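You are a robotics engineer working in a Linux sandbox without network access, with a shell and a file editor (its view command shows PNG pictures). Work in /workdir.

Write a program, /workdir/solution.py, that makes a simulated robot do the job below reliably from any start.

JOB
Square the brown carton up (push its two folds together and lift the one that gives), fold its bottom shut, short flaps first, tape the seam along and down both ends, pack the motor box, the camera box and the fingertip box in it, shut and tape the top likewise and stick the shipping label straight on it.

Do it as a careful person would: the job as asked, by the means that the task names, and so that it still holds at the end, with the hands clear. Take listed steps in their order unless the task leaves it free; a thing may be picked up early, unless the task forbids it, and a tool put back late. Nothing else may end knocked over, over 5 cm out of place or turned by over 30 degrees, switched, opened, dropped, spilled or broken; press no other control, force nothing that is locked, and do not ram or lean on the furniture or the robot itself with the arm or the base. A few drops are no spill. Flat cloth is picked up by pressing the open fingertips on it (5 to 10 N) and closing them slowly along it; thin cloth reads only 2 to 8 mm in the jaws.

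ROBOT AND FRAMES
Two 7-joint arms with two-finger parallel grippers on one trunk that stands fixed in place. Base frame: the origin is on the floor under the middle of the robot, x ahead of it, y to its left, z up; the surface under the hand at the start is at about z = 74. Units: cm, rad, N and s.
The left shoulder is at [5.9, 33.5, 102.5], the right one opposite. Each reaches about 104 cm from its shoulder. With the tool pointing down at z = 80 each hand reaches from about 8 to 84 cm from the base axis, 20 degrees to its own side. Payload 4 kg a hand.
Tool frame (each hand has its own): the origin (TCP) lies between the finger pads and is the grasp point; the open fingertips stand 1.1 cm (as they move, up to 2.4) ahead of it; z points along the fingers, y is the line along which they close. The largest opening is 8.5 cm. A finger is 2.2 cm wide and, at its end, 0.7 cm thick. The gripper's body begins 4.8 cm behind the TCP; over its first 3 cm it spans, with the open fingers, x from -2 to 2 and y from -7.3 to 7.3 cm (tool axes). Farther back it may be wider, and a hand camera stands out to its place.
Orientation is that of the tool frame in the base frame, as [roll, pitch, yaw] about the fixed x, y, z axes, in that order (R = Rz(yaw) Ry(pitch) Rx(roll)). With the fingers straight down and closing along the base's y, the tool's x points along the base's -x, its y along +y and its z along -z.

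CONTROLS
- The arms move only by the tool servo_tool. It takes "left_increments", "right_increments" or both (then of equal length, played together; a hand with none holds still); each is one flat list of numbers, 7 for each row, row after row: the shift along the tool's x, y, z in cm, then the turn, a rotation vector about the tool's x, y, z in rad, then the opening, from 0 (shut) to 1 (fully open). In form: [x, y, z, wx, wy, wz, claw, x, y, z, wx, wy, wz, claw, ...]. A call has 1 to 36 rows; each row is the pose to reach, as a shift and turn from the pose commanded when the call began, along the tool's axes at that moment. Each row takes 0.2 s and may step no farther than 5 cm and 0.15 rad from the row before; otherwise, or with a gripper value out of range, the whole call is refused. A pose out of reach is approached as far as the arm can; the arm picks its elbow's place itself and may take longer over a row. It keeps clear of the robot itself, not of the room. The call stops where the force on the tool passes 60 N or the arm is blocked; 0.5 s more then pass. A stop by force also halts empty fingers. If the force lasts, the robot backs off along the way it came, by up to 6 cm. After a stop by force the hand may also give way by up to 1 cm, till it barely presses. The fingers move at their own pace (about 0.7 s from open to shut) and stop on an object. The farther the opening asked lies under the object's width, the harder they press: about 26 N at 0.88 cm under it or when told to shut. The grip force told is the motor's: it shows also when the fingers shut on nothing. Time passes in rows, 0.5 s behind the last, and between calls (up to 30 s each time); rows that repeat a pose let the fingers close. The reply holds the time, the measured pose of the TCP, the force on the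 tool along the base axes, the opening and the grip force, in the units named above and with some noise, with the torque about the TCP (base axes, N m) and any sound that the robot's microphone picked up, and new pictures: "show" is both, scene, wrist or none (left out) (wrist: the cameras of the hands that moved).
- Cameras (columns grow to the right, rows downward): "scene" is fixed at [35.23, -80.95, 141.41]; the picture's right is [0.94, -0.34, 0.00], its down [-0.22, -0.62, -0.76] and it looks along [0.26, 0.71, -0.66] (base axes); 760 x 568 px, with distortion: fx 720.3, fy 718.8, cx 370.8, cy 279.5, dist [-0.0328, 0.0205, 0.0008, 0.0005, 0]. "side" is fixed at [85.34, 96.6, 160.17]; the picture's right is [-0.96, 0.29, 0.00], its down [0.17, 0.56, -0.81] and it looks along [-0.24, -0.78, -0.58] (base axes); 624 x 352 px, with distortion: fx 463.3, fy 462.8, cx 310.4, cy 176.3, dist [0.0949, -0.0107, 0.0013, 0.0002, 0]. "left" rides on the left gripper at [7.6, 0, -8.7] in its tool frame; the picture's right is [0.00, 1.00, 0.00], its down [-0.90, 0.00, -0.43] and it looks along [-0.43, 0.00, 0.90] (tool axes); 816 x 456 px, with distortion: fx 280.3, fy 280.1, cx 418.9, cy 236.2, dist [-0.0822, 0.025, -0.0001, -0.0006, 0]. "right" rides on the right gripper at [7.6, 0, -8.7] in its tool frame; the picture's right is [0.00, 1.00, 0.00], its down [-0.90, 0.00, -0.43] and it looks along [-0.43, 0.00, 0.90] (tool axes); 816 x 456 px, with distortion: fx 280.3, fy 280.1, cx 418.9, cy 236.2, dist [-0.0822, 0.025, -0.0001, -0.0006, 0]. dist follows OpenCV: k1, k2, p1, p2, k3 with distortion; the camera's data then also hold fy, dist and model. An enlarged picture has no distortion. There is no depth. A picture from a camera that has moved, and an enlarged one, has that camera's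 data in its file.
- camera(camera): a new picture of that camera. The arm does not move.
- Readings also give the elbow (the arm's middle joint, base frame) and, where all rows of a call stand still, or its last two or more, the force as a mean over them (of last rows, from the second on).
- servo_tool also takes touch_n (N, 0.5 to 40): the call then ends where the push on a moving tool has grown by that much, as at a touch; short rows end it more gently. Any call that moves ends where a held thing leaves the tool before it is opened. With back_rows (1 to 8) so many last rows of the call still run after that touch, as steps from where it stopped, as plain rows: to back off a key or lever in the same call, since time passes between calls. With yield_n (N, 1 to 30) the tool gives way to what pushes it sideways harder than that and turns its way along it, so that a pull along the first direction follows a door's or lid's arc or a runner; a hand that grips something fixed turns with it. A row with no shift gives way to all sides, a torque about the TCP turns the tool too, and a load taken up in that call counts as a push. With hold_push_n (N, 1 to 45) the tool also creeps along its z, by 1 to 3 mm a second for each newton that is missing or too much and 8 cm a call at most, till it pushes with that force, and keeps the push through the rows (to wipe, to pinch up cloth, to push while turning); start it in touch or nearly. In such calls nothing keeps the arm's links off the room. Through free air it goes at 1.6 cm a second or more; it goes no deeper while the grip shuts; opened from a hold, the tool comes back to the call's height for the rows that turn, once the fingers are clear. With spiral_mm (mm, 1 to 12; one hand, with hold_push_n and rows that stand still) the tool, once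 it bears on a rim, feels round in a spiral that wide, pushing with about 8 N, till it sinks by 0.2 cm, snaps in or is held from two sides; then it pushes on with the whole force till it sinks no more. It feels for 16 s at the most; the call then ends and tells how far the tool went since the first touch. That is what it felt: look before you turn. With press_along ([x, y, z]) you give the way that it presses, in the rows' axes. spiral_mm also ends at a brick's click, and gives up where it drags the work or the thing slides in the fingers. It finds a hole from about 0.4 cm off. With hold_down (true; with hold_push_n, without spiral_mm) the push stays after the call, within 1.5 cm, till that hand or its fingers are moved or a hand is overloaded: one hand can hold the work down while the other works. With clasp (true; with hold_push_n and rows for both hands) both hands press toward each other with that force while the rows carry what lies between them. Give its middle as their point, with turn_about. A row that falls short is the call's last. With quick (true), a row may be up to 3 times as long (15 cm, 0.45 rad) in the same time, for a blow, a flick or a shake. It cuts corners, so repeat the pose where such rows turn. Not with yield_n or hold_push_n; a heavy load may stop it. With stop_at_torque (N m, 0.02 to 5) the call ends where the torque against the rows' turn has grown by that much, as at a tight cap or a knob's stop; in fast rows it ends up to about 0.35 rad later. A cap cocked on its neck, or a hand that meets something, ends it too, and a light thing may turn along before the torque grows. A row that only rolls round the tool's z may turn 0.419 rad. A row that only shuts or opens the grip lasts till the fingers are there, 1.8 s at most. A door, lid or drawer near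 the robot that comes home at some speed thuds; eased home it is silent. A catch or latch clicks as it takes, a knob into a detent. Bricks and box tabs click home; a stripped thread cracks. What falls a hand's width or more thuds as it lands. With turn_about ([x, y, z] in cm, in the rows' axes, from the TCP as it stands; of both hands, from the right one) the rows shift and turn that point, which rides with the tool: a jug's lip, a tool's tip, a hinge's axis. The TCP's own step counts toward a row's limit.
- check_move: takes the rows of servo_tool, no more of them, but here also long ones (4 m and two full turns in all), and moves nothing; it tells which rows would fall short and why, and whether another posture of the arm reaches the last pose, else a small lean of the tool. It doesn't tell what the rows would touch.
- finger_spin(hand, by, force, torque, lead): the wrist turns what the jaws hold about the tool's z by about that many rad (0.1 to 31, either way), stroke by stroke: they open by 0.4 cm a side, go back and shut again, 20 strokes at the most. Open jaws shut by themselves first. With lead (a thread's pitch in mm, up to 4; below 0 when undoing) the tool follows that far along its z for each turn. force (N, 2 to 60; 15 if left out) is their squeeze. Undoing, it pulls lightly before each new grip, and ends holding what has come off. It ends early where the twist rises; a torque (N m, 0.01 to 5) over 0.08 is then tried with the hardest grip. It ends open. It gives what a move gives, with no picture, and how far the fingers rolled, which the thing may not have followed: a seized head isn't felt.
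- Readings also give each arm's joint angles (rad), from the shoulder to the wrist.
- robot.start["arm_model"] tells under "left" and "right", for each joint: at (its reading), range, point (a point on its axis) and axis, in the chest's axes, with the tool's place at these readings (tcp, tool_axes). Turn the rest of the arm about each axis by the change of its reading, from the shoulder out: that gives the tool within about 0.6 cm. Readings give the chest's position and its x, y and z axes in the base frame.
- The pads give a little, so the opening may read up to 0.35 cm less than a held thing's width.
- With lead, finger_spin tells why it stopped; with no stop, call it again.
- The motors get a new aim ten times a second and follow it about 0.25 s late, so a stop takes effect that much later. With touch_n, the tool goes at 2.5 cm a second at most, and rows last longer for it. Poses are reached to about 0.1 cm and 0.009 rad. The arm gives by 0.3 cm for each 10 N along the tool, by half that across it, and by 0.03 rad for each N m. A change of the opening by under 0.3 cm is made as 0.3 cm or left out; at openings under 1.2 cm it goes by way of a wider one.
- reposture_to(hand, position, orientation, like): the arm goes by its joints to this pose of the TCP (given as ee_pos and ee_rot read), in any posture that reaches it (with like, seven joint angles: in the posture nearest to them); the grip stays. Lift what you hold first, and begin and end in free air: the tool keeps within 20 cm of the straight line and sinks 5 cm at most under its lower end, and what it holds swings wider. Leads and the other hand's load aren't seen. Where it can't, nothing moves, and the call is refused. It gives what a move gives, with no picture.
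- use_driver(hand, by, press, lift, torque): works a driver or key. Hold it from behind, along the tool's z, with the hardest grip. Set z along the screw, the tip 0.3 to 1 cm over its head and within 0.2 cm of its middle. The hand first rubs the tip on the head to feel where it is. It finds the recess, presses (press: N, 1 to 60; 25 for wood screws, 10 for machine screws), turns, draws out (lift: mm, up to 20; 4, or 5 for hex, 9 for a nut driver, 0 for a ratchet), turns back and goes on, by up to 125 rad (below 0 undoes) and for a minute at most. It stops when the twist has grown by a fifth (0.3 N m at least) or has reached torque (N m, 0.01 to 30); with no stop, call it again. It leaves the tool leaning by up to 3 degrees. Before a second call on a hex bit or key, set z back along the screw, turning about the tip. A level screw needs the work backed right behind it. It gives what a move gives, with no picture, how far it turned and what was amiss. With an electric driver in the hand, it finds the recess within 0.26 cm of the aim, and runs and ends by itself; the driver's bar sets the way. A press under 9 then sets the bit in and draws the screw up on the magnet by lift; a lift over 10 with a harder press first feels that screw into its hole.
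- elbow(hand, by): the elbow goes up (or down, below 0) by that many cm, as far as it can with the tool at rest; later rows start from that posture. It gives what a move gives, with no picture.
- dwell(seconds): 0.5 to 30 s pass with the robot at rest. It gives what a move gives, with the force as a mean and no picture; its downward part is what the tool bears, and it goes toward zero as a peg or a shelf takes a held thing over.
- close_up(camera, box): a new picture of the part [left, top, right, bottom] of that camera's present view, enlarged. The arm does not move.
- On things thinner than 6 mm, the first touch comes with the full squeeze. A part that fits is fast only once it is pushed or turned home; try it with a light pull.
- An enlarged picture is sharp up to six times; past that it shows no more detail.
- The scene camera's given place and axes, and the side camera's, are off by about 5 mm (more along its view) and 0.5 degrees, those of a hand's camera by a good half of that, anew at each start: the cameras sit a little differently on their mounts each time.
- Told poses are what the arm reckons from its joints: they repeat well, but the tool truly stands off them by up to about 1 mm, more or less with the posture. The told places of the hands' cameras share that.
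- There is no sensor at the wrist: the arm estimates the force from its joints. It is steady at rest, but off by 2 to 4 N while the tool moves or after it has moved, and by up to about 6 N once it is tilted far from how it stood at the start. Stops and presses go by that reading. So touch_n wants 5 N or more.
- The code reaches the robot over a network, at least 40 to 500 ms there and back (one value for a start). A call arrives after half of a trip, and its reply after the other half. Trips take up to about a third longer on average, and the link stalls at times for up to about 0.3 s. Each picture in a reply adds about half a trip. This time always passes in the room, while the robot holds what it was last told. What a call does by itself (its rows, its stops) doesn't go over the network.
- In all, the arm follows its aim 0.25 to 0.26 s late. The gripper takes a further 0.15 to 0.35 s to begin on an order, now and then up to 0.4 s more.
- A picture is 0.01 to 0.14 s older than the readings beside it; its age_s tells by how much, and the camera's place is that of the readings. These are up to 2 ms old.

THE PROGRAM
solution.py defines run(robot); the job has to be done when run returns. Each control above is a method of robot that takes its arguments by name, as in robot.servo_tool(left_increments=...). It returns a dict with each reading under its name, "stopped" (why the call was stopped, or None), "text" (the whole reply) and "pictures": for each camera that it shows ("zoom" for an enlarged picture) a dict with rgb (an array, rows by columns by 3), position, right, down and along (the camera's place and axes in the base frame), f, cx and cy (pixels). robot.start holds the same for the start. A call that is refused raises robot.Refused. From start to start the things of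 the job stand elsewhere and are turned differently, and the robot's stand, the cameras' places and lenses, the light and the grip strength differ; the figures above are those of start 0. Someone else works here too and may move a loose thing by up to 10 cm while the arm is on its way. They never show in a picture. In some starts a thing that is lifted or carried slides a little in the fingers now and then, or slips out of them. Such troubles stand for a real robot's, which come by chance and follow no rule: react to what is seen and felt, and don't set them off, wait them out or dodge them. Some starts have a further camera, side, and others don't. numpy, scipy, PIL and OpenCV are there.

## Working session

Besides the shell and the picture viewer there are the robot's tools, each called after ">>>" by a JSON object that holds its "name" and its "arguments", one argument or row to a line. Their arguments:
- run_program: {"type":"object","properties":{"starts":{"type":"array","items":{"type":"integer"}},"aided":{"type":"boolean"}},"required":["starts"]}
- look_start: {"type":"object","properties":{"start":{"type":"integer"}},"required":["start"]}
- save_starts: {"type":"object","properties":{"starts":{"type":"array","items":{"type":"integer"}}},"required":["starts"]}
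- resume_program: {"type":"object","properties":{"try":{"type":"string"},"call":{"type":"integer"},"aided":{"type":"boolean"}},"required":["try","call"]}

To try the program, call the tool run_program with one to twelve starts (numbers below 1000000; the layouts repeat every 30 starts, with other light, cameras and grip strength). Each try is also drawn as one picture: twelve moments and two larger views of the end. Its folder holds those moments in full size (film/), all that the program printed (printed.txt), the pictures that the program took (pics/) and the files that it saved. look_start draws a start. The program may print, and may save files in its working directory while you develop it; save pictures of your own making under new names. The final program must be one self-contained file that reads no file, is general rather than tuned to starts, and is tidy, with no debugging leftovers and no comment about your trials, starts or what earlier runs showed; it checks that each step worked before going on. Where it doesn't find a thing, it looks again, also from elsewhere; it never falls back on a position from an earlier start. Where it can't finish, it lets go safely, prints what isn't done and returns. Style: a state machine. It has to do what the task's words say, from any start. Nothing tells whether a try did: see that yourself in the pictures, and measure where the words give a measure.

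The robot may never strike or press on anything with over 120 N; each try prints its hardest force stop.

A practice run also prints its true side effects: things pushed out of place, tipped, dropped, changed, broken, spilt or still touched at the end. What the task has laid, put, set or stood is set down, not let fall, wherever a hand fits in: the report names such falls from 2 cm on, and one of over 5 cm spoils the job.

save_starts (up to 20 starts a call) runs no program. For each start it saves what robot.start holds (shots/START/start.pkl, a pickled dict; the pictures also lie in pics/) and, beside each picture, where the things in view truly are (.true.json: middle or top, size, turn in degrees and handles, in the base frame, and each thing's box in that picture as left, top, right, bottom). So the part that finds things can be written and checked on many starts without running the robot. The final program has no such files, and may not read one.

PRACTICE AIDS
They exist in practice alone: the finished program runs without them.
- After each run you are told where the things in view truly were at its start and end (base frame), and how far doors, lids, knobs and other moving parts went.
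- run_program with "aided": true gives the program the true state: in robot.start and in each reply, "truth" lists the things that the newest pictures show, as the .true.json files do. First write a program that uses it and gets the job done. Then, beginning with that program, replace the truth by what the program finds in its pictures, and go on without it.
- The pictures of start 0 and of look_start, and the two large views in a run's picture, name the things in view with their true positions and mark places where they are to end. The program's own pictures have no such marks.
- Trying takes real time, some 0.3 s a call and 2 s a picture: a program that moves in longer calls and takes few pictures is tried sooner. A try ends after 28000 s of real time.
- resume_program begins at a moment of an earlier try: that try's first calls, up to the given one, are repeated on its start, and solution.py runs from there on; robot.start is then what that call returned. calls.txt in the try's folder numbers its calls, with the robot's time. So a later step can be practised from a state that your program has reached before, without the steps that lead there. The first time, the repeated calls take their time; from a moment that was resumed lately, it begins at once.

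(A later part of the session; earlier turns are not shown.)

```bash
cd /workdir; grep -E '^(==|[a-z])|see|grip|agreement|STOP|pull_free' runs/048_start10/log.txt | sed 's/\.0\b//g' | cut -c1-150 | head -70
```

```text
== fetch_gun  call 132  t 0  cpu 1
  > see_fallen gun True Place(62.2 -60.8 100.4 2 -21.6 -90) true None
  > see_fallen gun True Place(62.1 -60.6 100.8 2.2 -21.6 -90.6) true ([62.3, -60.6, 78.9], 100)
  > gun_grip_at None
  #141 410s pull_free:26 repo r[61.4, -56.8, 100.3] F[-0, -2, -0] w0.00 
  #142 411s pull_free:26 S r[61.5, -56.9, 100.3] F[-1, -1, -0] w0.00 
  > agreement 0.96 Place(62.1 -60.6 100.2 2.2 -21.6 -90.6)
  #144 413s pull_free:28 S r[61.4, -56.9, 89.8] F[1, -1, 1] w0.00 
  #145 415s pull_free:30 S r[61.5, -57, 88.3] F[0, -0, 2] w0.00 
  #146 417s pull_free:31 S r[61.4, -56.9, 88] F[1, -0, 1] w0.00 
  #147 418s pull_free:31 S r[61.5, -56.9, 87.7] F[0, -1, 2] w0.00 
  #148 420s pull_free:31 S r[61.5, -56.9, 87.4] F[0, -0, 1] w0.00 
  #149 421s pull_free:31 S r[61.4, -56.9, 87.1] F[0, -1, 1] w0.00 
  #150 423s pull_free:31 S r[61.5, -57, 87.1] F[-2, -0, 5] w0.00 
  #151 424s pull_free:31 S r[61.5, -56.9, 87.1] F[-3, 0, 8] w0.00 
  #152 426s pull_free:31 S r[61.5, -56.9, 87.1] F[-4, 1, 9] w0.00 
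  #153 430s pull_free:31 S r[47.6, -48.8, 86.4] F[0, -1, -0] w0.00 
  #154 432s pull_free:33 S r[47.7, -48.9, 100.3] F[-0, -1, -0] w0.00 
== fetch_gun  call 154  t 432  cpu 6
  > see_fallen gun True Place(48.2 -72.4 243.7 6.5 -43.5 220) true ([56.9, -58.4, 76.7], 78)
  > see_fallen gun True Place(56.9 -58.4 77.6 -0.4 -3 180) true ([56.9, -58.4, 76.7], 78)
  > gun_grip_at None
  #161 456s pull_free:26 repo r[58.7, -55, 94] F[1, -0, -1] w0.00 
  #162 457s pull_free:26 S r[58.6, -55.2, 93.8] F[0, 1, -0] w0.00 
  > agreement 0.87 Place(56.8 -58.4 77.6 -0.4 -3 180)
  #164 459s pull_free:28 S r[58.5, -55.2, 83.4] F[1, -0, -1] w0.00 
  #165 461s pull_free:30 S r[58.7, -54.9, 82.2] F[2, 2, 6] w0.00 
  #166 463s pull_free:31 S r[58.7, -54.9, 82.2] F[1, 2, 8] w0.00 
  #167 464s pull_free:31 S r[58.7, -51.4, 82.2] F[1, -5, 8] w0.00 
  #168 466s pull_free:33 S r[58.5, -51.1, 93.8] F[1, -1, 0] w0.00 
== fetch_gun  call 168  t 466  cpu 12
  > see_fallen gun True Place(57 -54.9 77 -0.9 -3 180) true ([56.8, -55, 76.7], 78)
  > see_fallen gun True Place(56.9 -54.9 77 -0.3 -2.2 178.8) true ([56.8, -55, 76.7], 78)
  > gun_grip_at None
  #175 488s pull_free:26 repo r[58.7, -51.5, 94] F[-1, -1, 0] w0.00 
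  #176 489s pull_free:26 S r[58.6, -51.6, 94] F[-1, -1, 0] w0.00 
  > agreement 0.88 Place(56.8 -55 77.5 -0.3 -2.2 178.8)
  #178 491s pull_free:28 S r[58.7, -51.6, 83.5] F[0, -0, 1] w0.00 
  #179 493s pull_free:30 S r[58.8, -51.5, 82.3] F[1, 1, 5] w0.00 
  #180 495s pull_free:31 S r[58.9, -51.4, 82.2] F[1, 2, 7] w0.00 
  #181 496s pull_free:31 S r[58.9, -51.4, 82.2] F[0, 3, 10] w0.00 
  #182 498s pull_free:31 S r[56.9, -48.3, 82.2] F[1, -3, 9] w0.00 
  #183 500s pull_free:33 S r[56.6, -48.2, 94.1] F[0, 0, -1] w0.00 
== fetch_gun  call 183  t 500  cpu 17
  > see_fallen gun True Place(55 -52 77.3 -0.8 -2.6 178.8) true ([54.8, -52.1, 76.7], 78)
  > see_fallen gun True Place(54.9 -52 77.3 -0.3 -2.6 177.5) true ([54.8, -52.1, 76.7], 78)
  > gun_grip_at None
  #190 522s pull_free:26 repo r[56.7, -48.7, 94.2] F[0, -1, -1] w0.00 
  #191 523s pull_free:26 S r[56.6, -48.7, 94.1] F[1, -2, 0] w0.00 
  > agreement 0.86 Place(54.8 -52.1 77.3 -0.3 -2.6 177.5)
  #193 526s pull_free:28 S r[56.6, -48.7, 83.6] F[0, -0, 0] w0.00 
  #194 528s pull_free:30 S r[56.7, -48.6, 82.3] F[1, -0, 4] w0.00 
  #195 529s pull_free:31 S r[56.8, -48.6, 82.3] F[0, 2, 6] w0.00 
  #196 531s pull_free:31 S r[56.8, -48.5, 82.3] F[0, 2, 8] w0.00 
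  #197 532s pull_free:31 S r[56.8, -48.5, 82.2] F[-1, 2, 10] w0.00 
  #198 535s pull_free:31 S r[49.8, -48.7, 82.2] F[2, -0, 7] w0.00 
  #199 536s pull_free:33 S r[49.6, -48.6, 94.3] F[0, -1, -1] w0.00 
== fetch_gun  call 199  t 536  cpu 23
  > see_fallen gun True Place(48.2 -52.4 80 -0.9 -4.5 180) true ([48, -52.5, 76.7], 80)
  > see_fallen gun True Place(47.9 -52.5 79.7 -0.2 -3.8 181.2) true ([48, -52.5, 76.7], 80)
  > gun_grip_at None
  #206 559s pull_free:26 repo r[49.6, -49.1, 94.3] F[-0, -2, -0] w0.00 
  #207 560s pull_free:26 S r[49.6, -49, 94.3] F[0, -1, 0] w0.00 
  > agreement 0.89 Place(47.9 -52.5 79.7 -0.2 -3.8 181.2)
  #209 562s pull_free:28 S r[49.6, -49.1, 83.9] F[0, -1, -0] w0.00 
  #210 564s pull_free:30 S r[49.5, -49.1, 82.4] F[-0, -0, 1] w0.00 
  #211 566s pull_free:31 S r[49.7, -49, 82.3] F[-0, 1, 4] w0.00 
  #212 567s pull_free:31 S r[49.7, -49, 82.2] F[-0, 1, 6] w0.00 
  #213 569s pull_free:31 S r[49.7, -48.9, 82.2] F[-0, 2, 8] w0.00 
  #214 571s pull_free:31 S r[46.8, -52, 82.2] F[0, -0, 7] w0.00 
```

```bash
cd /workdir; n=$(grep -n "meets nothing" runs/049_start26/log.txt | cut -d: -f1); sed -n "$((n-26)),$((n+1))p" runs/049_start26/log.txt | sed 's/\.0\b//g' | cut -c1-150; grep -E "see_f|grip_at" runs/049_start26/log.txt | sed 's/\.0\b//g' | cut -c1-120; echo; grep -B8 -A8 -m1 "carton has been moved" runs/051_start6/log.txt | sed 's/\.0\b//g' | cut -c1-170
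```

```text
  #254 577s tape:33 S r[46.5, -20.8, 113.8] F[-2, -0, 6] w2.20 
  #255 580s tape:34 S r[44.1, -12, 111.8] F[-0, -2, 8] w2.24 heard: rip 
  #256 581s tape:35 S r[44.2, -12, 111.9] F[-1, -2, 6] w2.24 
  #257 584s tape:36 S r[41.7, -2.8, 109.8] F[0, -1, 6] w2.24 heard: rip, rip 
  #258 586s tape:37 S l[54.8, -16.1, 101.8] F[0, 0, -2] w0.00 
  #259 587s tape:37 S l[54.8, -16.1, 101.8] F[0, 0, -2] w0.00 
  > plan left #46 cost 3.3
  #260 589s tape:37 repo l[63.6, -10.6, 116.5] F[-2, 1, 0] w0.00 
  #261 590s tape:37 repo l[58.3, -17.6, 114.4] F[-0, 1, -2] w0.00 
  #262 592s tape:37 repo l[51.8, -27.6, 106.7] F[-0, 3, -0] w0.00 
  #263 594s tape:37 S l[51.9, -27.7, 106.6] F[-2, 0, -2] w8.52 
  #264 595s tape:37 S l[51.8, -27.6, 96.3] F[-0, 0, -0] w8.52 
  #265 597s tape:37 S l[51.8, -27.7, 94.9] F[-4, 6, 14] w8.56 
  #266 599s tape:38 S r[41, -0.2, 109.9] F[-1, -1, 4] w2.24 heard: rip 
  #267 601s tape:40 S r[41, 0, 109] F[-1, -0, 13] w2.36 heard: rip 
  #268 602s tape:40 S r[40.9, 0.6, 108.9] F[0, -2, 10] w2.40 heard: rip 
  #269 603s tape:40 S r[40.7, 1.3, 108.8] F[1, -2, 7] w2.44 
  #270 604s tape:40 S r[40.6, 1.9, 108.8] F[2, -2, 6] w2.44 
  #271 606s tape:43 S r[40.8, 1, 108.4] F[1, -1, 11] w2.56 heard: rip 
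  #272 607s tape:44 S r[40.9, 0.7, 108.4] F[-1, -2, 11] w2.56 
  #273 608s tape:44 S r[41, 0.4, 108.4] F[-2, 2, 12] w2.56 
  #274 610s tape:44 S r[41.1, 0, 108.4] F[-2, 2, 12] w2.56 
  #275 611s tape:44 S r[41.2, -0.3, 108.3] F[-1, 2, 11] w2.56 
  #276 612s tape:44 S r[41.2, -0.7, 108.2] F[-1, 2, 10] w2.60 heard: rip 
  #277 613s tape:44 S r[41.3, -1, 108.3] F[-1, 2, 9] w2.60 
  #278 615s tape:44 S r[41.4, -1.3, 108.3] F[-2, 1, 9] w2.60 
tape: the right hand meets nothing to press on
  #279 617s back_off:10 S l[52, -26.4, 109.1] F[-1, 0, -1] w8.52 
  > see_fallen gun True Place(44.5 -52.5 328.4) true ([44.6, -52.7, 76.9], -31)
  > see_fallen gun True Place(44.5 -52.6 328.1) true ([44.6, -52.7, 76.9], -31)
  > gun_grip_at Grip(-6.2 0.3 0 0 -1)
  > gun_grip_at Grip(-5.8 0.5 45 0 -1)

== stow  call 324  t 823  cpu 5
  > plan right #0 cost 2
  #325 825s stow:11 repo r[43.2, -12.6, 103] F[0, 1, -2] w3.48 
  #326 828s stow:11 repo r[43.3, -19.8, 105.7] F[-0, 0, -0] w3.48 
  #327 829s stow:11 repo r[43.4, -27, 102.5] F[0, -0, -2] w3.48 
  #328 pic8 left
  #329 pic9 right
  > confirm TROUBLE 
stow: the carton has been moved
  #330 831s back_off:10 S r[43.8, -27, 111.1] F[-1, -1, -1] w3.48 
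== stow  call 330  t 831  cpu 6
  #331 836s watch:3 repo l[46.4, -10.8, 104.4] F[-2, -1, 1] w4.23 
  #332 pic10 left
  > agreement 0.97 Carton(48.2 -29.6 6.4 -90 92.4 -0.4 -4.6 -0.6 5 1)
  > watch Carton(48.2 -29.6 6.4 -90 92.4 -0.4 -4.6 -0.6 5 1) true ([47.9, -30.1, 79.2], 7, 'btf:1 bw:92 fbf:90 ftf:1 lbf:90 ltf:-0 lw:88 rtf:-0 rw:88')
  > plan right #0 cost 1.6
  #333 838s stow:11 repo r[43.8, -26.9, 108.1] F[1, 0, -1] w3.48 
```

```bash
cd /workdir; grep -E '^(==|[a-z])|see|grip|agreement|STOP' runs/048_start10/log.txt | sed 's/\.0\b//g' | cut -c1-150 | tail -32 | grep -v "^==" | tail -18; n=$(grep -n "meets nothing" runs/049_start26/log.txt | cut -d: -f1); sed -n "$((n-56)),$((n-27))p" runs/049_start26/log.txt | sed 's/\.0\b//g' | cut -c1-130;  sed -n "$((n+1)),\$p" runs/049_start26/log.txt | grep -E '^(==|[a-z])|watch C|measure|snap|tape_' | sed 's/\.0\b//g' | cut -c1-200
```

```text
  > see_fallen gun True Place(44.9 -53.4 82.7 0.2 -4.5 181.2) true ([45.1, -53.5, 76.7], 82)
  > see_fallen gun True Place(43.1 -72.3 312.1 13.3 -70.5 173.8) true ([45.1, -53.5, 76.7], 82)
  > gun_grip_at None
  > agreement 0.08 Place(43.3 -73.3 312.1 13.3 -70.5 173.8)
fetch_gun: the gun has been moved
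  > see_fallen gun True Place(45.2 -52.9 82.5 -0.9 -7.5 180) true ([45.1, -53.5, 76.7], 82)
  > see_fallen gun True Place(45 -53.4 81.6 -0.2 -3.8 181.2) true ([45.1, -53.5, 76.7], 82)
  > gun_grip_at None
  > agreement 0.87 Place(45 -53.5 81.6 -0.2 -3.8 181.2)
  > see_fallen gun True Place(42.2 -56.7 81 -0.2 -0.8 180) true ([42.3, -56.7, 76.7], 82)
  > see_fallen gun True Place(42.2 -56.7 81.8 -0.2 -3 180) true ([42.3, -56.7, 76.7], 82)
  > gun_grip_at None
  > agreement 0.93 Place(42.2 -56.7 81.8 -0.2 -3 180)
  > see_fallen gun True Place(44.9 -54.3 82.4 -0.2 -4.5 181.2) true ([45, -54.4, 76.7], 82)
  > see_fallen gun True Place(43.9 -73.1 318.1 13.6 -69 172.5) true ([45, -54.4, 76.7], 82)
  > gun_grip_at None
  > agreement 0.14 Place(43.9 -63.5 318.1 13.6 -69 172.5)
fetch_gun: the gun has been moved
  #227 534s tape:8 repo r[52.3, -42.9, 110.7] F[-1, -1, -5] w2.20 
  #228 535s tape:8 S l[46.1, -16.6, 106.7] F[-2, 2, 3] w8.52 r[52.3, -42.9, 110.7] F[-2, -1, -5] w2.20 
  #229 pic10 left
  > confirm 
  #230 537s tape:10 S l[46.1, -16.6, 106.7] F[-2, 2, 3] w8.52 
  #231 538s tape:10 S l[46.1, -16.8, 96.6] F[-1, 1, 7] w8.56 
  #232 540s tape:10 S l[46.1, -16.8, 94.8] F[-2, 2, 15] w8.72 
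  #233 pic11 right
  > measure_grip True Grip(-6.1 0.7 45.4 0 -1)
  #234 542s tape:23 S r[51.3, -39.8, 106.4] F[-2, -1, -4] w2.20 
  #235 544s tape:25 S r[50.8, -37.4, 106.4] F[0, -2, -4] w2.20 
  #236 545s tape:26 S r[50.7, -37, 106.4] F[-2, -2, -4] w2.20 
  #237 546s tape:26 S r[50.6, -36.7, 106.4] F[-1, -4, -5] w2.20 
  #238 548s tape:26 S r[50.5, -36.4, 106.4] F[-1, -4, -5] w2.20 
  #239 549s tape:26 S r[50.4, -36.2, 106.4] F[2, -4, -4] w2.20 
  #240 550s tape:26 S r[50.3, -36, 106.5] F[2, -6, -6] w2.20 
  #241 552s tape:27 S r[50.1, -35.2, 109.4] F[1, -8, -5] w2.20 heard: rip 
  #242 555s tape:29 S r[49.1, -30.5, 115] F[-2, -3, 1] w2.20 heard: rip 
  #243 556s tape:30 S r[49, -30.5, 115] F[-1, -4, 4] w2.20 
  #244 558s tape:30 S r[49, -30.4, 114.9] F[-1, -3, 6] w2.20 
  #245 561s tape:31 S r[46.5, -21, 113.8] F[-2, -2, 5] w2.20 heard: rip, rip 
  #246 562s tape:32 S l[46.1, -16.6, 98.6] F[0, 2, -1] w8.52 STOP stopped in row 3 (left hand): the held thing left the tool; the 
  #247 563s tape:32 S l[46.1, -16.6, 100.8] F[1, 0, -0] w8.52 
  #248 566s tape:32 S l[46, -16.8, 100.8] F[-0, 1, -1] w0.00 
  > plan left #4 cost 0.3
  #249 571s tape:32 repo l[54.9, -16, 100.8] F[-2, 3, -1] w0.00 
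  #250 572s tape:32 S l[54.8, -16.1, 100.8] F[-2, 1, -0] w0.00 
  #251 573s tape:32 S l[54.9, -16, 97.1] F[-3, 1, -1] w0.00 
  #252 575s tape:32 S l[54.8, -16, 95.8] F[-3, 2, 11] w0.00 
  #253 576s tape:33 S r[46.5, -20.9, 113.8] F[-2, -1, 3] w2.20 
== tape  call 281  t 622  cpu 13
  > measure_grip True Grip(-6.2 1 42.8 0 -1)
  #283 626s watch:3 repo r[29.8, -16.5, 113.6] F[-0, -1, -3] w2.20 heard: snap 
  > watch Carton(47.9 -23 16.1 90 92.2 90 90 90 90 0) true ([47.7, -22.7, 88.2], 16, 'bbf:90 btf:0 bw:92 fbf:90 lbf:93 ltf:-0 lw:88 rbf:94 rtf:1 rw:88')
  > measure_grip True Grip(-6.1 1 42.8 0 -1)
  #328 714s tape:47 S r[40.7, -2.3, 106.1] F[-5, 9, -1] w2.24 heard: snap 
== return_gun  call 333  t 724  cpu 17
  > measure_grip True Grip(-6.3 1.2 42.8 0 -1)
  > measure_grip True Grip(-6.2 1.4 42.8 0 -1)
== check_tape  call 345  t 753  cpu 19
  > watch Carton(47.7 -22.6 15 90 92.2 90 90 90 90 0) true ([47.7, -22.6, 88.2], 16, 'bbf:90 bw:92 fbf:90 ftf:1 lbf:93 ltf:-0 lw:88 rbf:94 rtf:1 rw:88')
  > tape_contrasts [0.67, 0.69, 0.58, 0.58, 0.57, 0.56, 0.55, 0.55, 0.54, 0.58, 0.56]
  > tape_shows True
  > tape_contrasts [0.67, 0.69, 0.58, 0.58, 0.57, 0.56, 0.55, 0.55, 0.54, 0.58, 0.56]
  > tape_shows True
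stopped for dev
```

```bash
cd /workdir; wc -l parts/*.py; cp -r parts parts_051; cat mk.sh; cat dev/mk2.sh
```

```text
   144 parts/a_base.py
   407 parts/b_arm.py
   257 parts/c_vision.py
   281 parts/d_things.py
   295 parts/e_paths.py
   966 parts/f_job.py
  2350 total
#!/bin/bash
# ./mk.sh [statefile[:stop] ...]   builds solution.py with the dev harness
cd /workdir; cat parts/[a-z]_*.py dev/harness.py > solution.py
for a in "$@"; do python3 -c "import sys;f,_,s=sys.argv[1].partition(':');print('RESUMES.append(%r)'%((open(f).read(),s),))" $a >> solution.py; done
python3 -m py_compile solution.py && echo built
#!/bin/bash
# dev/mk2.sh seeds... : runs the mock on two cores; env STOP WHY WLIM LIM
cd /workdir; export OMP_NUM_THREADS=1; A=(); B=(); i=0
for s in "$@"; do if (( i++ % 2 )); then B+=($s); else A+=($s); fi; done
python3 dev/mock.py "${A[@]}" > tmp/mA.txt 2>&1 & python3 dev/mock.py "${B[@]}" > tmp/mB.txt 2>&1; wait
cat tmp/mA.txt tmp/mB.txt | sed 's/Not done: [a-z ,]*\.//; s/The carton is packed.*/OK/' | tr '\n' '~' | sed 's/~ *~/~/g; s/~   \([^wp]\)/ \1/g; s/~   p\([^a]\)/ p\1/g; s/~   pac/ pac/g' | tr '~' '\n'
```

```bash
cd /workdir; cat parts/a_base.py parts/e_paths.py
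```

```text
"""Erects a flat carton, tapes its bottom, packs three boxes, tapes its top and labels it.

Lengths are in cm, angles in degrees unless they are joint angles, forces in N. The carton's own axes
are u (along the seam, to the robot's left) and v (across the seam, away from the robot).
"""
from collections import Counter, namedtuple
from functools import partial
from itertools import combinations, product

import cv2
import numpy as np
from scipy.optimize import least_squares
from scipy.spatial.transform import Rotation

X, Y, Z = np.eye(3)
HANDS = ("left", "right")
SIDE = {"left": 1, "right": -1}
OTHER = {"left": "right", "right": "left"}
TABLE = 74.0
STROKE = 8.5

# The carton: half sizes to the creases, and the length of a flap.
HALF_U, HALF_V, HALF_WALL, FLAP, BOARD = 11.2, 9.25, 5.05, 9.2, 0.4
SHORT_HINGE, SHUT_TOP, LONG_HALF, SHORT_HALF, FLAT = 4.6, 5.25, 10.3, 8.6, 3.0
BOXES = {"motor box": (8.0, 4.5, 4.0), "camera box": (6.5, 5.0, 3.5), "fingertip box": (9.0, 4.0, 3.0)}
BOX_COLOUR = {"motor box": "blue", "camera box": "red", "fingertip box": "orange"}
LABEL_LENGTH, LABEL_WIDTH, FEEDER_TOP = 11.4, 9.1, 81.5
# The tape gun's own axes: x from the handle to the roller, y towards the roll, z up as it lies.
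GUN_LEVEL = 76.9
ROLL, ROLLER, HANDLE = (3.65, 1.0), np.array([14.15, -5.05, 0.0]), np.array([-8.8, -1.75, 0.0])


class Trouble(Exception):
    """A step did not work out."""


# ---------------------------------------------------------------------------------------------- geometry

Pose = namedtuple("Pose", "p R opening")
Block = namedtuple("Block", "centre R half")


def sin(degrees):
    return np.sin(np.radians(degrees))


def cos(degrees):
    return np.cos(np.radians(degrees))


def unit(vector):
    return np.asarray(vector, float) / np.linalg.norm(vector)


def rot(axis, degrees):
    return Rotation.from_rotvec(unit(axis) * np.radians(degrees)).as_matrix()


def yawed(degrees):
    c, s = cos(degrees), sin(degrees)
    return np.array([[c, -s, 0], [s, c, 0], [0, 0, 1.0]])


def wrap(degrees, period=360):
    return (degrees + period / 2) % period - period / 2


def turn_between(first, second):
    return Rotation.from_matrix(second @ first.T).as_rotvec()


def aimed(fingers, camera):
    """The orientation with the fingers along one direction and the camera towards the other."""
    z = unit(fingers)
    x = unit(camera - z * (camera @ z))
    return np.stack([x, np.cross(z, x), z], 1)


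def leaning(out, degrees, camera=1):
    """A hand that leans from upright towards `out`, with its camera on that side (1) or opposite (-1)."""
    return aimed(-Z * cos(degrees) - out * sin(degrees), (out * cos(degrees) - Z * sin(degrees)) * camera)


def finger_reach(opening):
    """How far the fingertips stand ahead of the TCP."""
    return np.interp(opening, [0, 0.25, 0.5, 0.75, 1], [2.4, 2.35, 2.15, 1.75, 1.1])


def tips_at(point, R, opening=0.0, short=0.0):
    """The pose that puts the fingertips, or a place `short` behind them, at a point."""
    return Pose(point - R[:, 2] * (finger_reach(opening) - short), R, opening)


def shifted(pose, by):
    return pose._replace(p=pose.p + by)


def opened(pose, opening):
    return pose._replace(opening=opening)


def steps_between(first, second, cm, rad):
    return max(1, int(np.ceil(max(np.linalg.norm(second.p - first.p) / cm,
                                  np.linalg.norm(turn_between(first.R, second.R)) / rad) - 1e-6)))


def between(first, second, count):
    """`count` even steps that lead from one pose to the next."""
    turn = turn_between(first.R, second.R)
    return [Pose(first.p + (second.p - first.p) * k, Rotation.from_rotvec(turn * k).as_matrix() @ first.R,
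                 second.opening) for k in np.arange(1, count + 1) / count]


def densified(path, cm=5.0, rad=0.25):
    return path[:1] + [pose for a, b in zip(path, path[1:]) for pose in between(a, b, steps_between(a, b, cm, rad))]


def block(centre, R, size):
    return Block(np.asarray(centre, float), R, np.asarray(size, float) / 2)


CORNER_SIGNS = np.array(list(product((-1, 1), repeat=3)))


def corners(solid):
    return solid.centre + (CORNER_SIGNS * solid.half) @ solid.R.T


def gap_to_blocks(balls, blocks):
    """The least gap between balls (..., n, 4: centre and radius) and blocks."""
    gap = np.full(balls.shape[:-2], 99.0)
    for solid in blocks:
        out = np.abs((balls[..., :3] - solid.centre) @ solid.R) - solid.half
        distance = np.linalg.norm(np.maximum(out, 0), axis=-1) + np.minimum(out.max(-1), 0)
        gap = np.minimum(gap, (distance - balls[..., 3]).min(-1))
    return gap


def gap_to_balls(balls, others):
    a, b = balls[..., :3], others[..., :3]
    squares = (a ** 2).sum(-1)[..., :, None] + (b ** 2).sum(-1)[..., None, :] - 2 * a @ np.swapaxes(b, -1, -2)
    return ((np.sqrt(np.maximum(squares, 0)) - others[..., None, :, 3]).min(-1) - balls[..., 3]).min(-1)




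# ------------------------------------------------------------------------------------------------- paths

CAMERA = np.array([7.6, 0, -8.7])
Grip = namedtuple("Grip", "along high lean side camera", defaults=(0, -1))
GUN_GRIP = Grip(-5.8, 0.5, 45.0)
GUN_BALLS = np.array([(ROLL[0] + 2.7 * cos(a), ROLL[1] + 2.7 * sin(a), 0, 2.9) for a in range(0, 360, 60)]
                     + [(*ROLLER[:2], z, 1.4) for z in (-1.4, 1.4)] + [(11, -2.5, 0, 2.6)] + [(x, -1.75, 0, 1.6) for x in (-14, -11)])
# The roller's way, for a shut carton, stretch by stretch: along u, above the top, and the gun's slope.
TAPE_WAY = {"near": [(-18, -3, 84), (-14, -7.5, 86)], "start": [(-11.5, -7.5, 86)], "foot": [(-11.5, -4.5, 84)],
            "up": [(-11.5, -1, 82), (-11.5, 0, 80), (-11.1, 0.5, 78), (-10.2, 0.75, 75)],
            "first third": [(-3, 0.7, 62)], "second third": [(3.5, 0.6, 52)], "last third": [(10, 0.5, 42)],
            "past": [(11.6, 0.8, 42), (12.6, 0.7, 42)], "over": [(12.7, -0.6, 42)], "in": [(11.6, -1.2, 42)], "down": [(11.6, -3.3, 42)],
            "cut": [(11.6, -5.4, 42), (11.6, -5.4, 52)], "away": [(14.5, -5.4, 50), (14, 6, 55)]}
# How the left hand holds the carton meanwhile: ahead of the gun, beside it, and behind it.
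TAPE_HOLDS = {"ahead": dict(spots=[(7, 0)], turns=[0], leans=[35, 45, 55], cameras=[-1, 1], opening=1.0, depth=1.3),
              "beside": dict(spots=[(5, 7.2), (0, 7.2), (-4, 7.2)], turns=[15, 30, 50], leans=[50, 63], cameras=[-1], opening=0.0, depth=1.1),
              "behind": dict(spots=[(-7, 0), (-3, 0), (-5, 2.5), (-1, 3.5)], turns=[0, 20, 40], leans=[30, 18, 45], cameras=[-1, 1], opening=1.0, depth=1.4)}
# For each side that the gun may be held from: the rolls at which it is let go, so that it tips towards its proper side.
TIPPING = {0: (0,), 90: (40, 50), -90: (-30, -42), -180: (-90, -102)}
# Where each box may go: along u and along v.
SLOTS = {"motor box": [(3.3, 4.0)], "camera box": [(3.3, -4.3)], "fingertip box": [(-3.3, -2.0), (-3.3, 0.0), (-3.3, 2.0)]}
CARTON_FLOOR = 0.8


def above(pose, height):
    return shifted(pose, Z * height)


def edge_at(point, R, towards, opening=0.0, short=0.0):
    """Like tips_at, for that edge of the fingertips which faces a direction."""
    return shifted(tips_at(point, R, opening, short), -R[:, 0] * 1.1 * np.sign(R[:, 0] @ towards))


def sights(target, azimuth, elevation, distance, rolls=(0, 90, 180, 270)):
    """Options for a hand whose camera looks at a point from about that direction."""
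    options = []
    for aside, higher, roll in product((-25, 0, 25), (-10, 0, 12), rolls):
        out, up = yawed(azimuth + aside) @ X, elevation + higher
        back = out * cos(up) + Z * sin(up)
        R = aimed(-back, Z * cos(up) - out * sin(up)) @ rot(Z, roll) @ rot(Y, 12)
        options.append((abs(aside) / 40 + abs(higher) / 25, [Pose(target + back * distance - R @ CAMERA, R, 0.5)]))
    return options


def resting_on(point, R, opening=0.0):
    """The pose that puts the lowest edge of the fingertips at the level of a point, above it."""
    return above(tips_at(point, R, opening), 1.1 * abs(R[2, 0]) + 0.7 * abs(R[2, 1]))


def on_bench(point, height):
    return np.array([point[0], point[1], TABLE + height])


def drag_options(hand, shoulder, start, goal):
    """A fingertip presses on the flat carton and goes along with it."""
    options = []
    for (u, v), lean, roll in product(((13, 0), (13, -7), (8, -7)), (5, 22, 40), (0, 90, 180, 270)):
        points = [on_bench(carton.at(SIDE[hand] * u, v), 0.55) for carton in (start, goal)]
        R = leaning(unit((shoulder - points[0]) * [1, 1, 0]), lean) @ rot(Z, roll)
        first, last = (resting_on(point, yawed(turn) @ R) for point, turn in zip(points, (0, goal.yaw - start.yaw)))
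        options.append((lean / 30 + (13 - u - v) / 12, [above(first, 12), above(first, 1.5), first, last, above(last, 12)]))
    return options


def opening_options(hand, carton, shift):
    """The left fingertip stops the left fold while the right one pushes the right fold in and lifts it.

    Both hands go `shift` to the right with the open carton.
    """
    stages = [(2, 0), (3, 1.4), (6, 1.4), (15, 1.3), (30, 0.7), (45, 0.5), (60, 0.5), (75, 0.5), (92, 0.5), (70, 0.3), (50, 0.3), (32, -0.3), (24, -1.2)]
    u, options = carton.u, []
    slides = [-u * shift * share for share in (0, 0, 0, 0, 0, 0.3, 0.7, 1, 1, 1, 1, 1, 1)]

    def left_fold(skew, press, v, camera, tilt):
        lean = np.interp(skew, [15, 60], [6, 30 if camera > 0 else 45])
        R = rot(u, np.interp(skew, [15, 45], [0, -tilt])) @ leaning(u, lean, camera)
        return edge_at(on_bench(carton.at(20.1 - press, v), 0.2 + 2.2 * (sin(lean) - sin(6)) + 0.7 * abs(R[2, 1])), R, -u)

    def right_fold(skew, press, v):
        hinge, push = on_bench(carton.at(-1.9, v), 0.65), 0.45 * skew
        point = hinge + u * (press * cos(push) - 18.2 * cos(skew)) + Z * (18.2 * sin(skew) - 0.6 * press * sin(push))
        return edge_at(point, leaning(u, np.interp(skew, [2, 90], [6, 35]), -1), u, short=1.0)

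    for v, camera, tilt in product((0, -2, 2, -3.6, 3.6), *(((1, -1), (0, 22)) if hand == "left" else ((-1,), (0,)))):
        if hand == "left":
            outside, path = left_fold(0, -1.5, v, camera, 0), [left_fold(*stage, v, camera, tilt) for stage in stages]
        else:
            outside, path = edge_at(on_bench(carton.at(-21.6, v), 0.3), leaning(u, 6, -1), u), [right_fold(*stage, v) for stage in stages]
        path = [shifted(pose, slide) for pose, slide in zip(path, slides)]
        options.append((abs(v) / 4 + tilt / 40, [above(outside, 14), above(outside, 1.8), outside, *path, above(path[-1], 14)]))
    return options


def behind_right_wall(carton, skew, v, lean, camera):
    """The right fingertip hooked behind the upper edge of the lying carton's right wall, with the walls at that angle."""
    def up_the_wall(angle):
        return Z * sin(angle) - carton.u * cos(angle)

    edge = on_bench(carton.at(HALF_V * cos(carton.skew) - HALF_U, v), 0.25) + up_the_wall(skew) * 18.5 + up_the_wall(skew - 90) * BOARD / 2
    return edge_at(edge - up_the_wall(max(skew, 90 - lean)) * 2.6, leaning(carton.u, -lean, camera), carton.u)


def overbend_options(hand, carton):
    """The left fingertip pins the lowest bottom flap while the right one folds the walls far past square."""
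    options = []
    if hand == "right":
        for v, lean, camera in product((0, -2.5), (20, 10), (-1, 1)):
            path = [behind_right_wall(carton, skew, v, lean, camera) for skew in (*np.linspace(carton.skew, 131, 7), 141, 110, 78)]
            clear = shifted(path[0], -carton.u * 2.6)
            options.append((abs(v) / 4 + (20 - lean) / 10, [above(clear, 10), clear, clear, *path, *[above(path[-1], 10)] * 2]))
        return options
    for u, turn, (lean, camera) in product((-2, -4.5), (0, 10, 22, -10), ((44, 1), (48, 1), (62, -1))):
        out = yawed(-turn) @ -carton.v
        pin = edge_at(on_bench(carton.at(9.1 * cos(carton.skew) + u, -12.5), BOARD - 0.95), leaning(out, lean, camera), -Z)
        ready, away = shifted(pin, out * 2.5 + Z * 2.8), shifted(pin, out * 7 + Z * 14)
        options.append((abs(turn - 10) / 40 - (u + 2) / 8 + (lean - 44) / 16, [away, ready, *[pin] * 11, ready, away]))
    return options


def carry_stages(start, goal):
    return [start._replace(**dict(zip(("x", "y", "yaw", "roll"), values))) for values in np.linspace(start[:4], goal[:4], 7)]


def carry_options(hand, start, goal):
    """Two fingertips on each end wall lift the carton, roll it and set it down."""
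    roll, options = goal.roll - start.roll, []
    frames = [(carton.centre, yawed(carton.yaw), carton.roll - start.roll) for carton in carry_stages(start, goal)]
    for lean, (splay, camera) in product((-85, -70, -55, -40, -25), ((35, 1), (45, 1), (56, 1), (50, -1), (60, -1))):
        def clasp(stage, half, lift):
            centre, R, rolled = frames[stage]
            out, back = R[:, 1] * SIDE[hand], R @ rot(Y, lean + rolled + (max(-roll, 0) if roll else 45)) @ Z
            tool = aimed(-back * cos(splay) - out * sin(splay), out * camera)
            return edge_at(centre + out * half + Z * lift, tool, -out, 0.5)

        options.append((0, [clasp(0, 14.5, 13), clasp(0, 14, 0), clasp(0, 10.7, 0), *(clasp(stage, 10.7, 2) for stage in range(7)),
                            clasp(6, 10.7, 0.7), clasp(6, 10.7, -0.2), clasp(6, 14, 0), clasp(6, 14.5, 13)]))
    return options


def on_flap(hinge, out, angle, radius, R, short):
    """A fingertip on the outside of a flap that stands at that angle from upright."""
    return tips_at(hinge + (Z * cos(angle) - out * sin(angle)) * radius + (out * cos(angle) + Z * sin(angle)) * 1.35, R, short=short)


def short_flap_options(hand, carton, angle):
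    """A fingertip folds a short flap that far in, so that its crease takes a set."""
    out, options = carton.u * SIDE[hand], []
    hinge, angles = carton.at(up=5.3) + out * 11, [-20, *np.linspace(0, angle, 9), *np.linspace(angle, 50, 5)[1:]]
    for tilt in (0, 10):
        path = [on_flap(hinge, out, a, 6.5, rot(carton.u, -tilt) @ leaning(out, np.interp(a, [0, 90, 120, 140, 160], [45, 20, 15, 7, 0])), 0.8) for a in angles]
        options.append((tilt / 10, [above(path[0], 10), *path, above(path[-1], 12)]))
    return options


def long_flap_options(hand, carton, u, angle, cameras=(1,)):
    """A fingertip folds a long flap down and lets it rise again: the left hand the near one, the right hand the far one."""
    out, options = -carton.v * SIDE[hand], []
    hinge = carton.at(u * SIDE[hand], up=5.1) + out * 9.2
    angles = [-20, 0, 15, 30, 50, 70, angle, 70, 35]
    for lean, tilt, camera in product((0, 12, -12), (14, 26), cameras):
        R = rot(carton.v, -tilt * SIDE[hand]) @ leaning(out, lean + (30 if hand == "left" else 0), camera)
        path = [on_flap(hinge, out, a, np.interp(a, [-20, 0, 15, 30, 90], [7.6, 7.8, 7.3, 6.8, 5.5]), R, 1.0) for a in angles]
        options.append((abs(lean) / 20 + tilt / 25, [above(path[0], 9), *path, above(path[-1], 9)]))
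    return options


def short_flap_hold(carton):
    """The open right hand presses both short flaps down, on the far half of the opening."""
    down = tips_at(carton.at(v=4, up=SHORT_HINGE + 0.55), aimed(-Z, -carton.v), 1.0)
    return [above(down, 13), above(down, 4), down]


def hold_options(carton, spots, turns, leans, cameras, opening, depth):
    """The left fingertips press on the shut flaps; the hand leans to the left, and by `turn` to the far side."""
    options = []
    for (u, v), turn, lean, camera in product(spots, turns, leans, cameras):
        down = resting_on(carton.at(u, v, SHUT_TOP - depth), leaning(yawed(-turn) @ carton.u, lean, camera), opening)
        options.append((abs(lean - leans[0]) / 20 + abs(v - spots[0][1]) / 3, [above(down, 6 + 7 * opening), above(down, depth + 1.2), down]))
    return options


def hand_on_gun(grip):
    """The right hand's place and orientation in the gun's own axes; a grip's side is the gun's roll when the hand is above it."""
    R = rot(X, -grip.side)
    return HANDLE * Y + X * grip.along + R[:, 2] * grip.high, R @ leaning(-X, grip.lean, grip.camera)


def holding_gun(origin, axes, grip, opening=0.0):
    p, R = hand_on_gun(grip)
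    return Pose(origin + axes @ p, axes @ R, opening)


def gun_taking(place, grip):
    down = holding_gun(*frame_of(place, GUN_LEVEL), grip, 0.7)
    return [above(down, 12), above(down, 5), down]


def makeshift_grips(place):
    """Grips, with their costs, on a gun that lies on another side or so that the proper grip is out of reach."""
    (origin, R), grips = frame_of(place, GUN_LEVEL), []
    for lean, camera, back in product((45, 25, 0, -20), (-1, 1), (0, 2.5)):
        along = -6.2 - abs(lean) / 40 - back
        height = origin[2] + R[2] @ (HANDLE * Y + X * along) - TABLE
        grips.append((5 + (45 - lean) / 40 + camera / 2 + back / 2, Grip(along, max(0.3, 2.9 - height), lean, wrap(90 * round(place.roll / 90)), camera)))
    return grips


def gun_returns(home, grip):
    """Options to lay the gun down and leave it."""
    options, points = [], np.vstack([np.vstack(solids) for _, solids in GUN_BACK])
    for roll, turn in product(TIPPING[grip.side], (0, 20, -20, 45, -45, 75, -75) if grip.side else (0, 15, -15)):
        origin, R = frame_of(home._replace(yaw=home.yaw + turn, roll=roll), TABLE)
        down = holding_gun(origin - Z * (points @ R[2]).min(), R, grip)
        out = opened(shifted(down, -down.R[:, 2] * 5), 0.55) if grip.side else opened(above(down, 3), 0.7)
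        options.append((abs(turn) / (25 if grip.side else 4), [above(down, 11), above(down, 5), down, out, above(out, 13)]))
    return options


def gun_load(grip):
    p, R = hand_on_gun(grip)
    return np.c_[(GUN_BALLS[:, :3] - p) @ R, GUN_BALLS[:, 3]]


def taping(carton, way, grip):
    path = []
    for u, up, slope in way:
        x, y = -carton.u * cos(slope) - Z * sin(slope), Z * cos(slope) - carton.u * sin(slope)
        axes = np.stack([x, y, np.cross(x, y)], 1)
        path.append(holding_gun(carton.at(u, up=SHUT_TOP + up) - axes @ ROLLER, axes, grip))
    return path


def holding_box(name, place, lean, offset, margin):
    """A hand round a box, its camera along the box's length and leaning that way, `margin` wider open than the box."""
    (_, width, height), along = size_of(name, place), yawed(place.yaw) @ X
    top = frame_of(place, KINDS[name].level)[0] + Z * (height / 2 - 0.3)
    return Pose(top + along * offset, leaning(along, lean), (width + margin) / STROKE)


def slots_for(name, rest, carton, packed):
    """The places in the carton for a box that rests so: its own slots or, where a fallen box lies in them, those with most room."""
    length, width, height = size_of(name, rest)
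    inside = [solid for other, place in packed.items() for solid in blocks_of(other, place)]
    cover = np.array(list(product(np.linspace(-0.5, 0.5, 7) * length, np.linspace(-0.5, 0.5, 7) * (width + 2), (0,)))) @ yawed(carton.yaw).T
    slots = [(owner, on_bench(carton.at(u, np.clip(v, length / 2 - 8, 8 - length / 2)), 2)) for owner in SLOTS for u, v in SLOTS[owner]]
    costs = [0.15 * (owner != name) + (gap_to_blocks(np.pad(middle + cover, ((0, 0), (0, 1)))[:, None], inside) < 0).mean() for owner, middle in slots]
    return [Place(*middle[:2], carton.yaw, CARTON_FLOOR + (height - BOXES[name][2]) / 2, rest.pitch, rest.roll)
            for (_, middle), cost in zip(slots, costs) if cost < min(costs) + 0.03]


def pull_options(point, shift):
    """A fingertip presses on a point and draws it along."""
    options = []
    for (way, lean), roll in product([(0, 0), *product((90, 135, 180, 225, 270), (25,))], range(0, 360, 45)):
        down = resting_on(point - Z * 0.35, leaning(yawed(way) @ X, lean) @ rot(Z, roll))
        options.append((lean / 25, [above(down, 12), above(down, 1.5), down, shifted(down, shift), shifted(down, shift + Z * 12)]))
    return options


def box_load(size, lean, offset):
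    length, width, height = size
    centres = [(x - offset, 0, 0.3 - height + min(width, height) / 2) for x in np.array([-1, 0, 1]) * (length / 2 - 1.5)]
    return np.c_[np.array(centres) @ leaning(X, lean), np.full(3, width / 2 + 0.5)]


def holding_label(edge, way, back, up, pitch, turn, camera, opening):
    """A hand whose flat jaws hold the label's near strip; the tips are `back` before and `up` above a point."""
    fingers = way * cos(pitch) - Z * sin(pitch)
    R = aimed(fingers, np.cross(Z, way) * camera) @ rot(Y, turn * camera)
    return Pose(edge - way * back + Z * up - R[:, 2] * finger_reach(0), R, opening)


def label_taking(place, turn, camera):
    origin, R = frame_of(place, FEEDER_TOP + 0.15)
    return [holding_label(origin - R[:, 0] * (LABEL_LENGTH / 2 - 1.5), R[:, 0], back, up, pitch, turn, camera, opening)
            for back, up, pitch, opening in ((5, 9, 15, 0.3), (4, 1, 15, 0.3), (0, 0, 15, 0.3), (-0.3, 2, 25, 0), (1, 5, 25, 0), (6, 9, 25, 0), (7, 15, 25, 0))]


def label_laying(middle, way, turn, camera):
    return [holding_label(middle + way * LABEL_LENGTH / 2, way, back, up, pitch, turn, camera, opening)
            for back, up, pitch, opening in ((7.5, 14, 25, 0), (7.5, 6.7, 25, 0), (8.6, 4.5, 25, 0), (9.3, 2.8, 25, 0), (9.6, 1.8, 28, 0),
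                                             (14, 2.2, 28, 0.25), (16, 12, 28, 0.25))]


def press_options(points, out):
    """A fingertip presses on some points in turn."""
    options = []
    for turn, lean, camera in product((0, 40, -40), (25, 12), (1, -1)):
        R = leaning(yawed(turn) @ out, lean, camera)
        downs = [resting_on(point - Z * 0.6, R) for point in points]
        path = [pose for down in downs for pose in (above(down, 1.8), down, above(down, 1.8))]
        options.append((abs(turn) / 80, [above(path[0], 9), *path, above(path[-1], 9)]))
    return options
```

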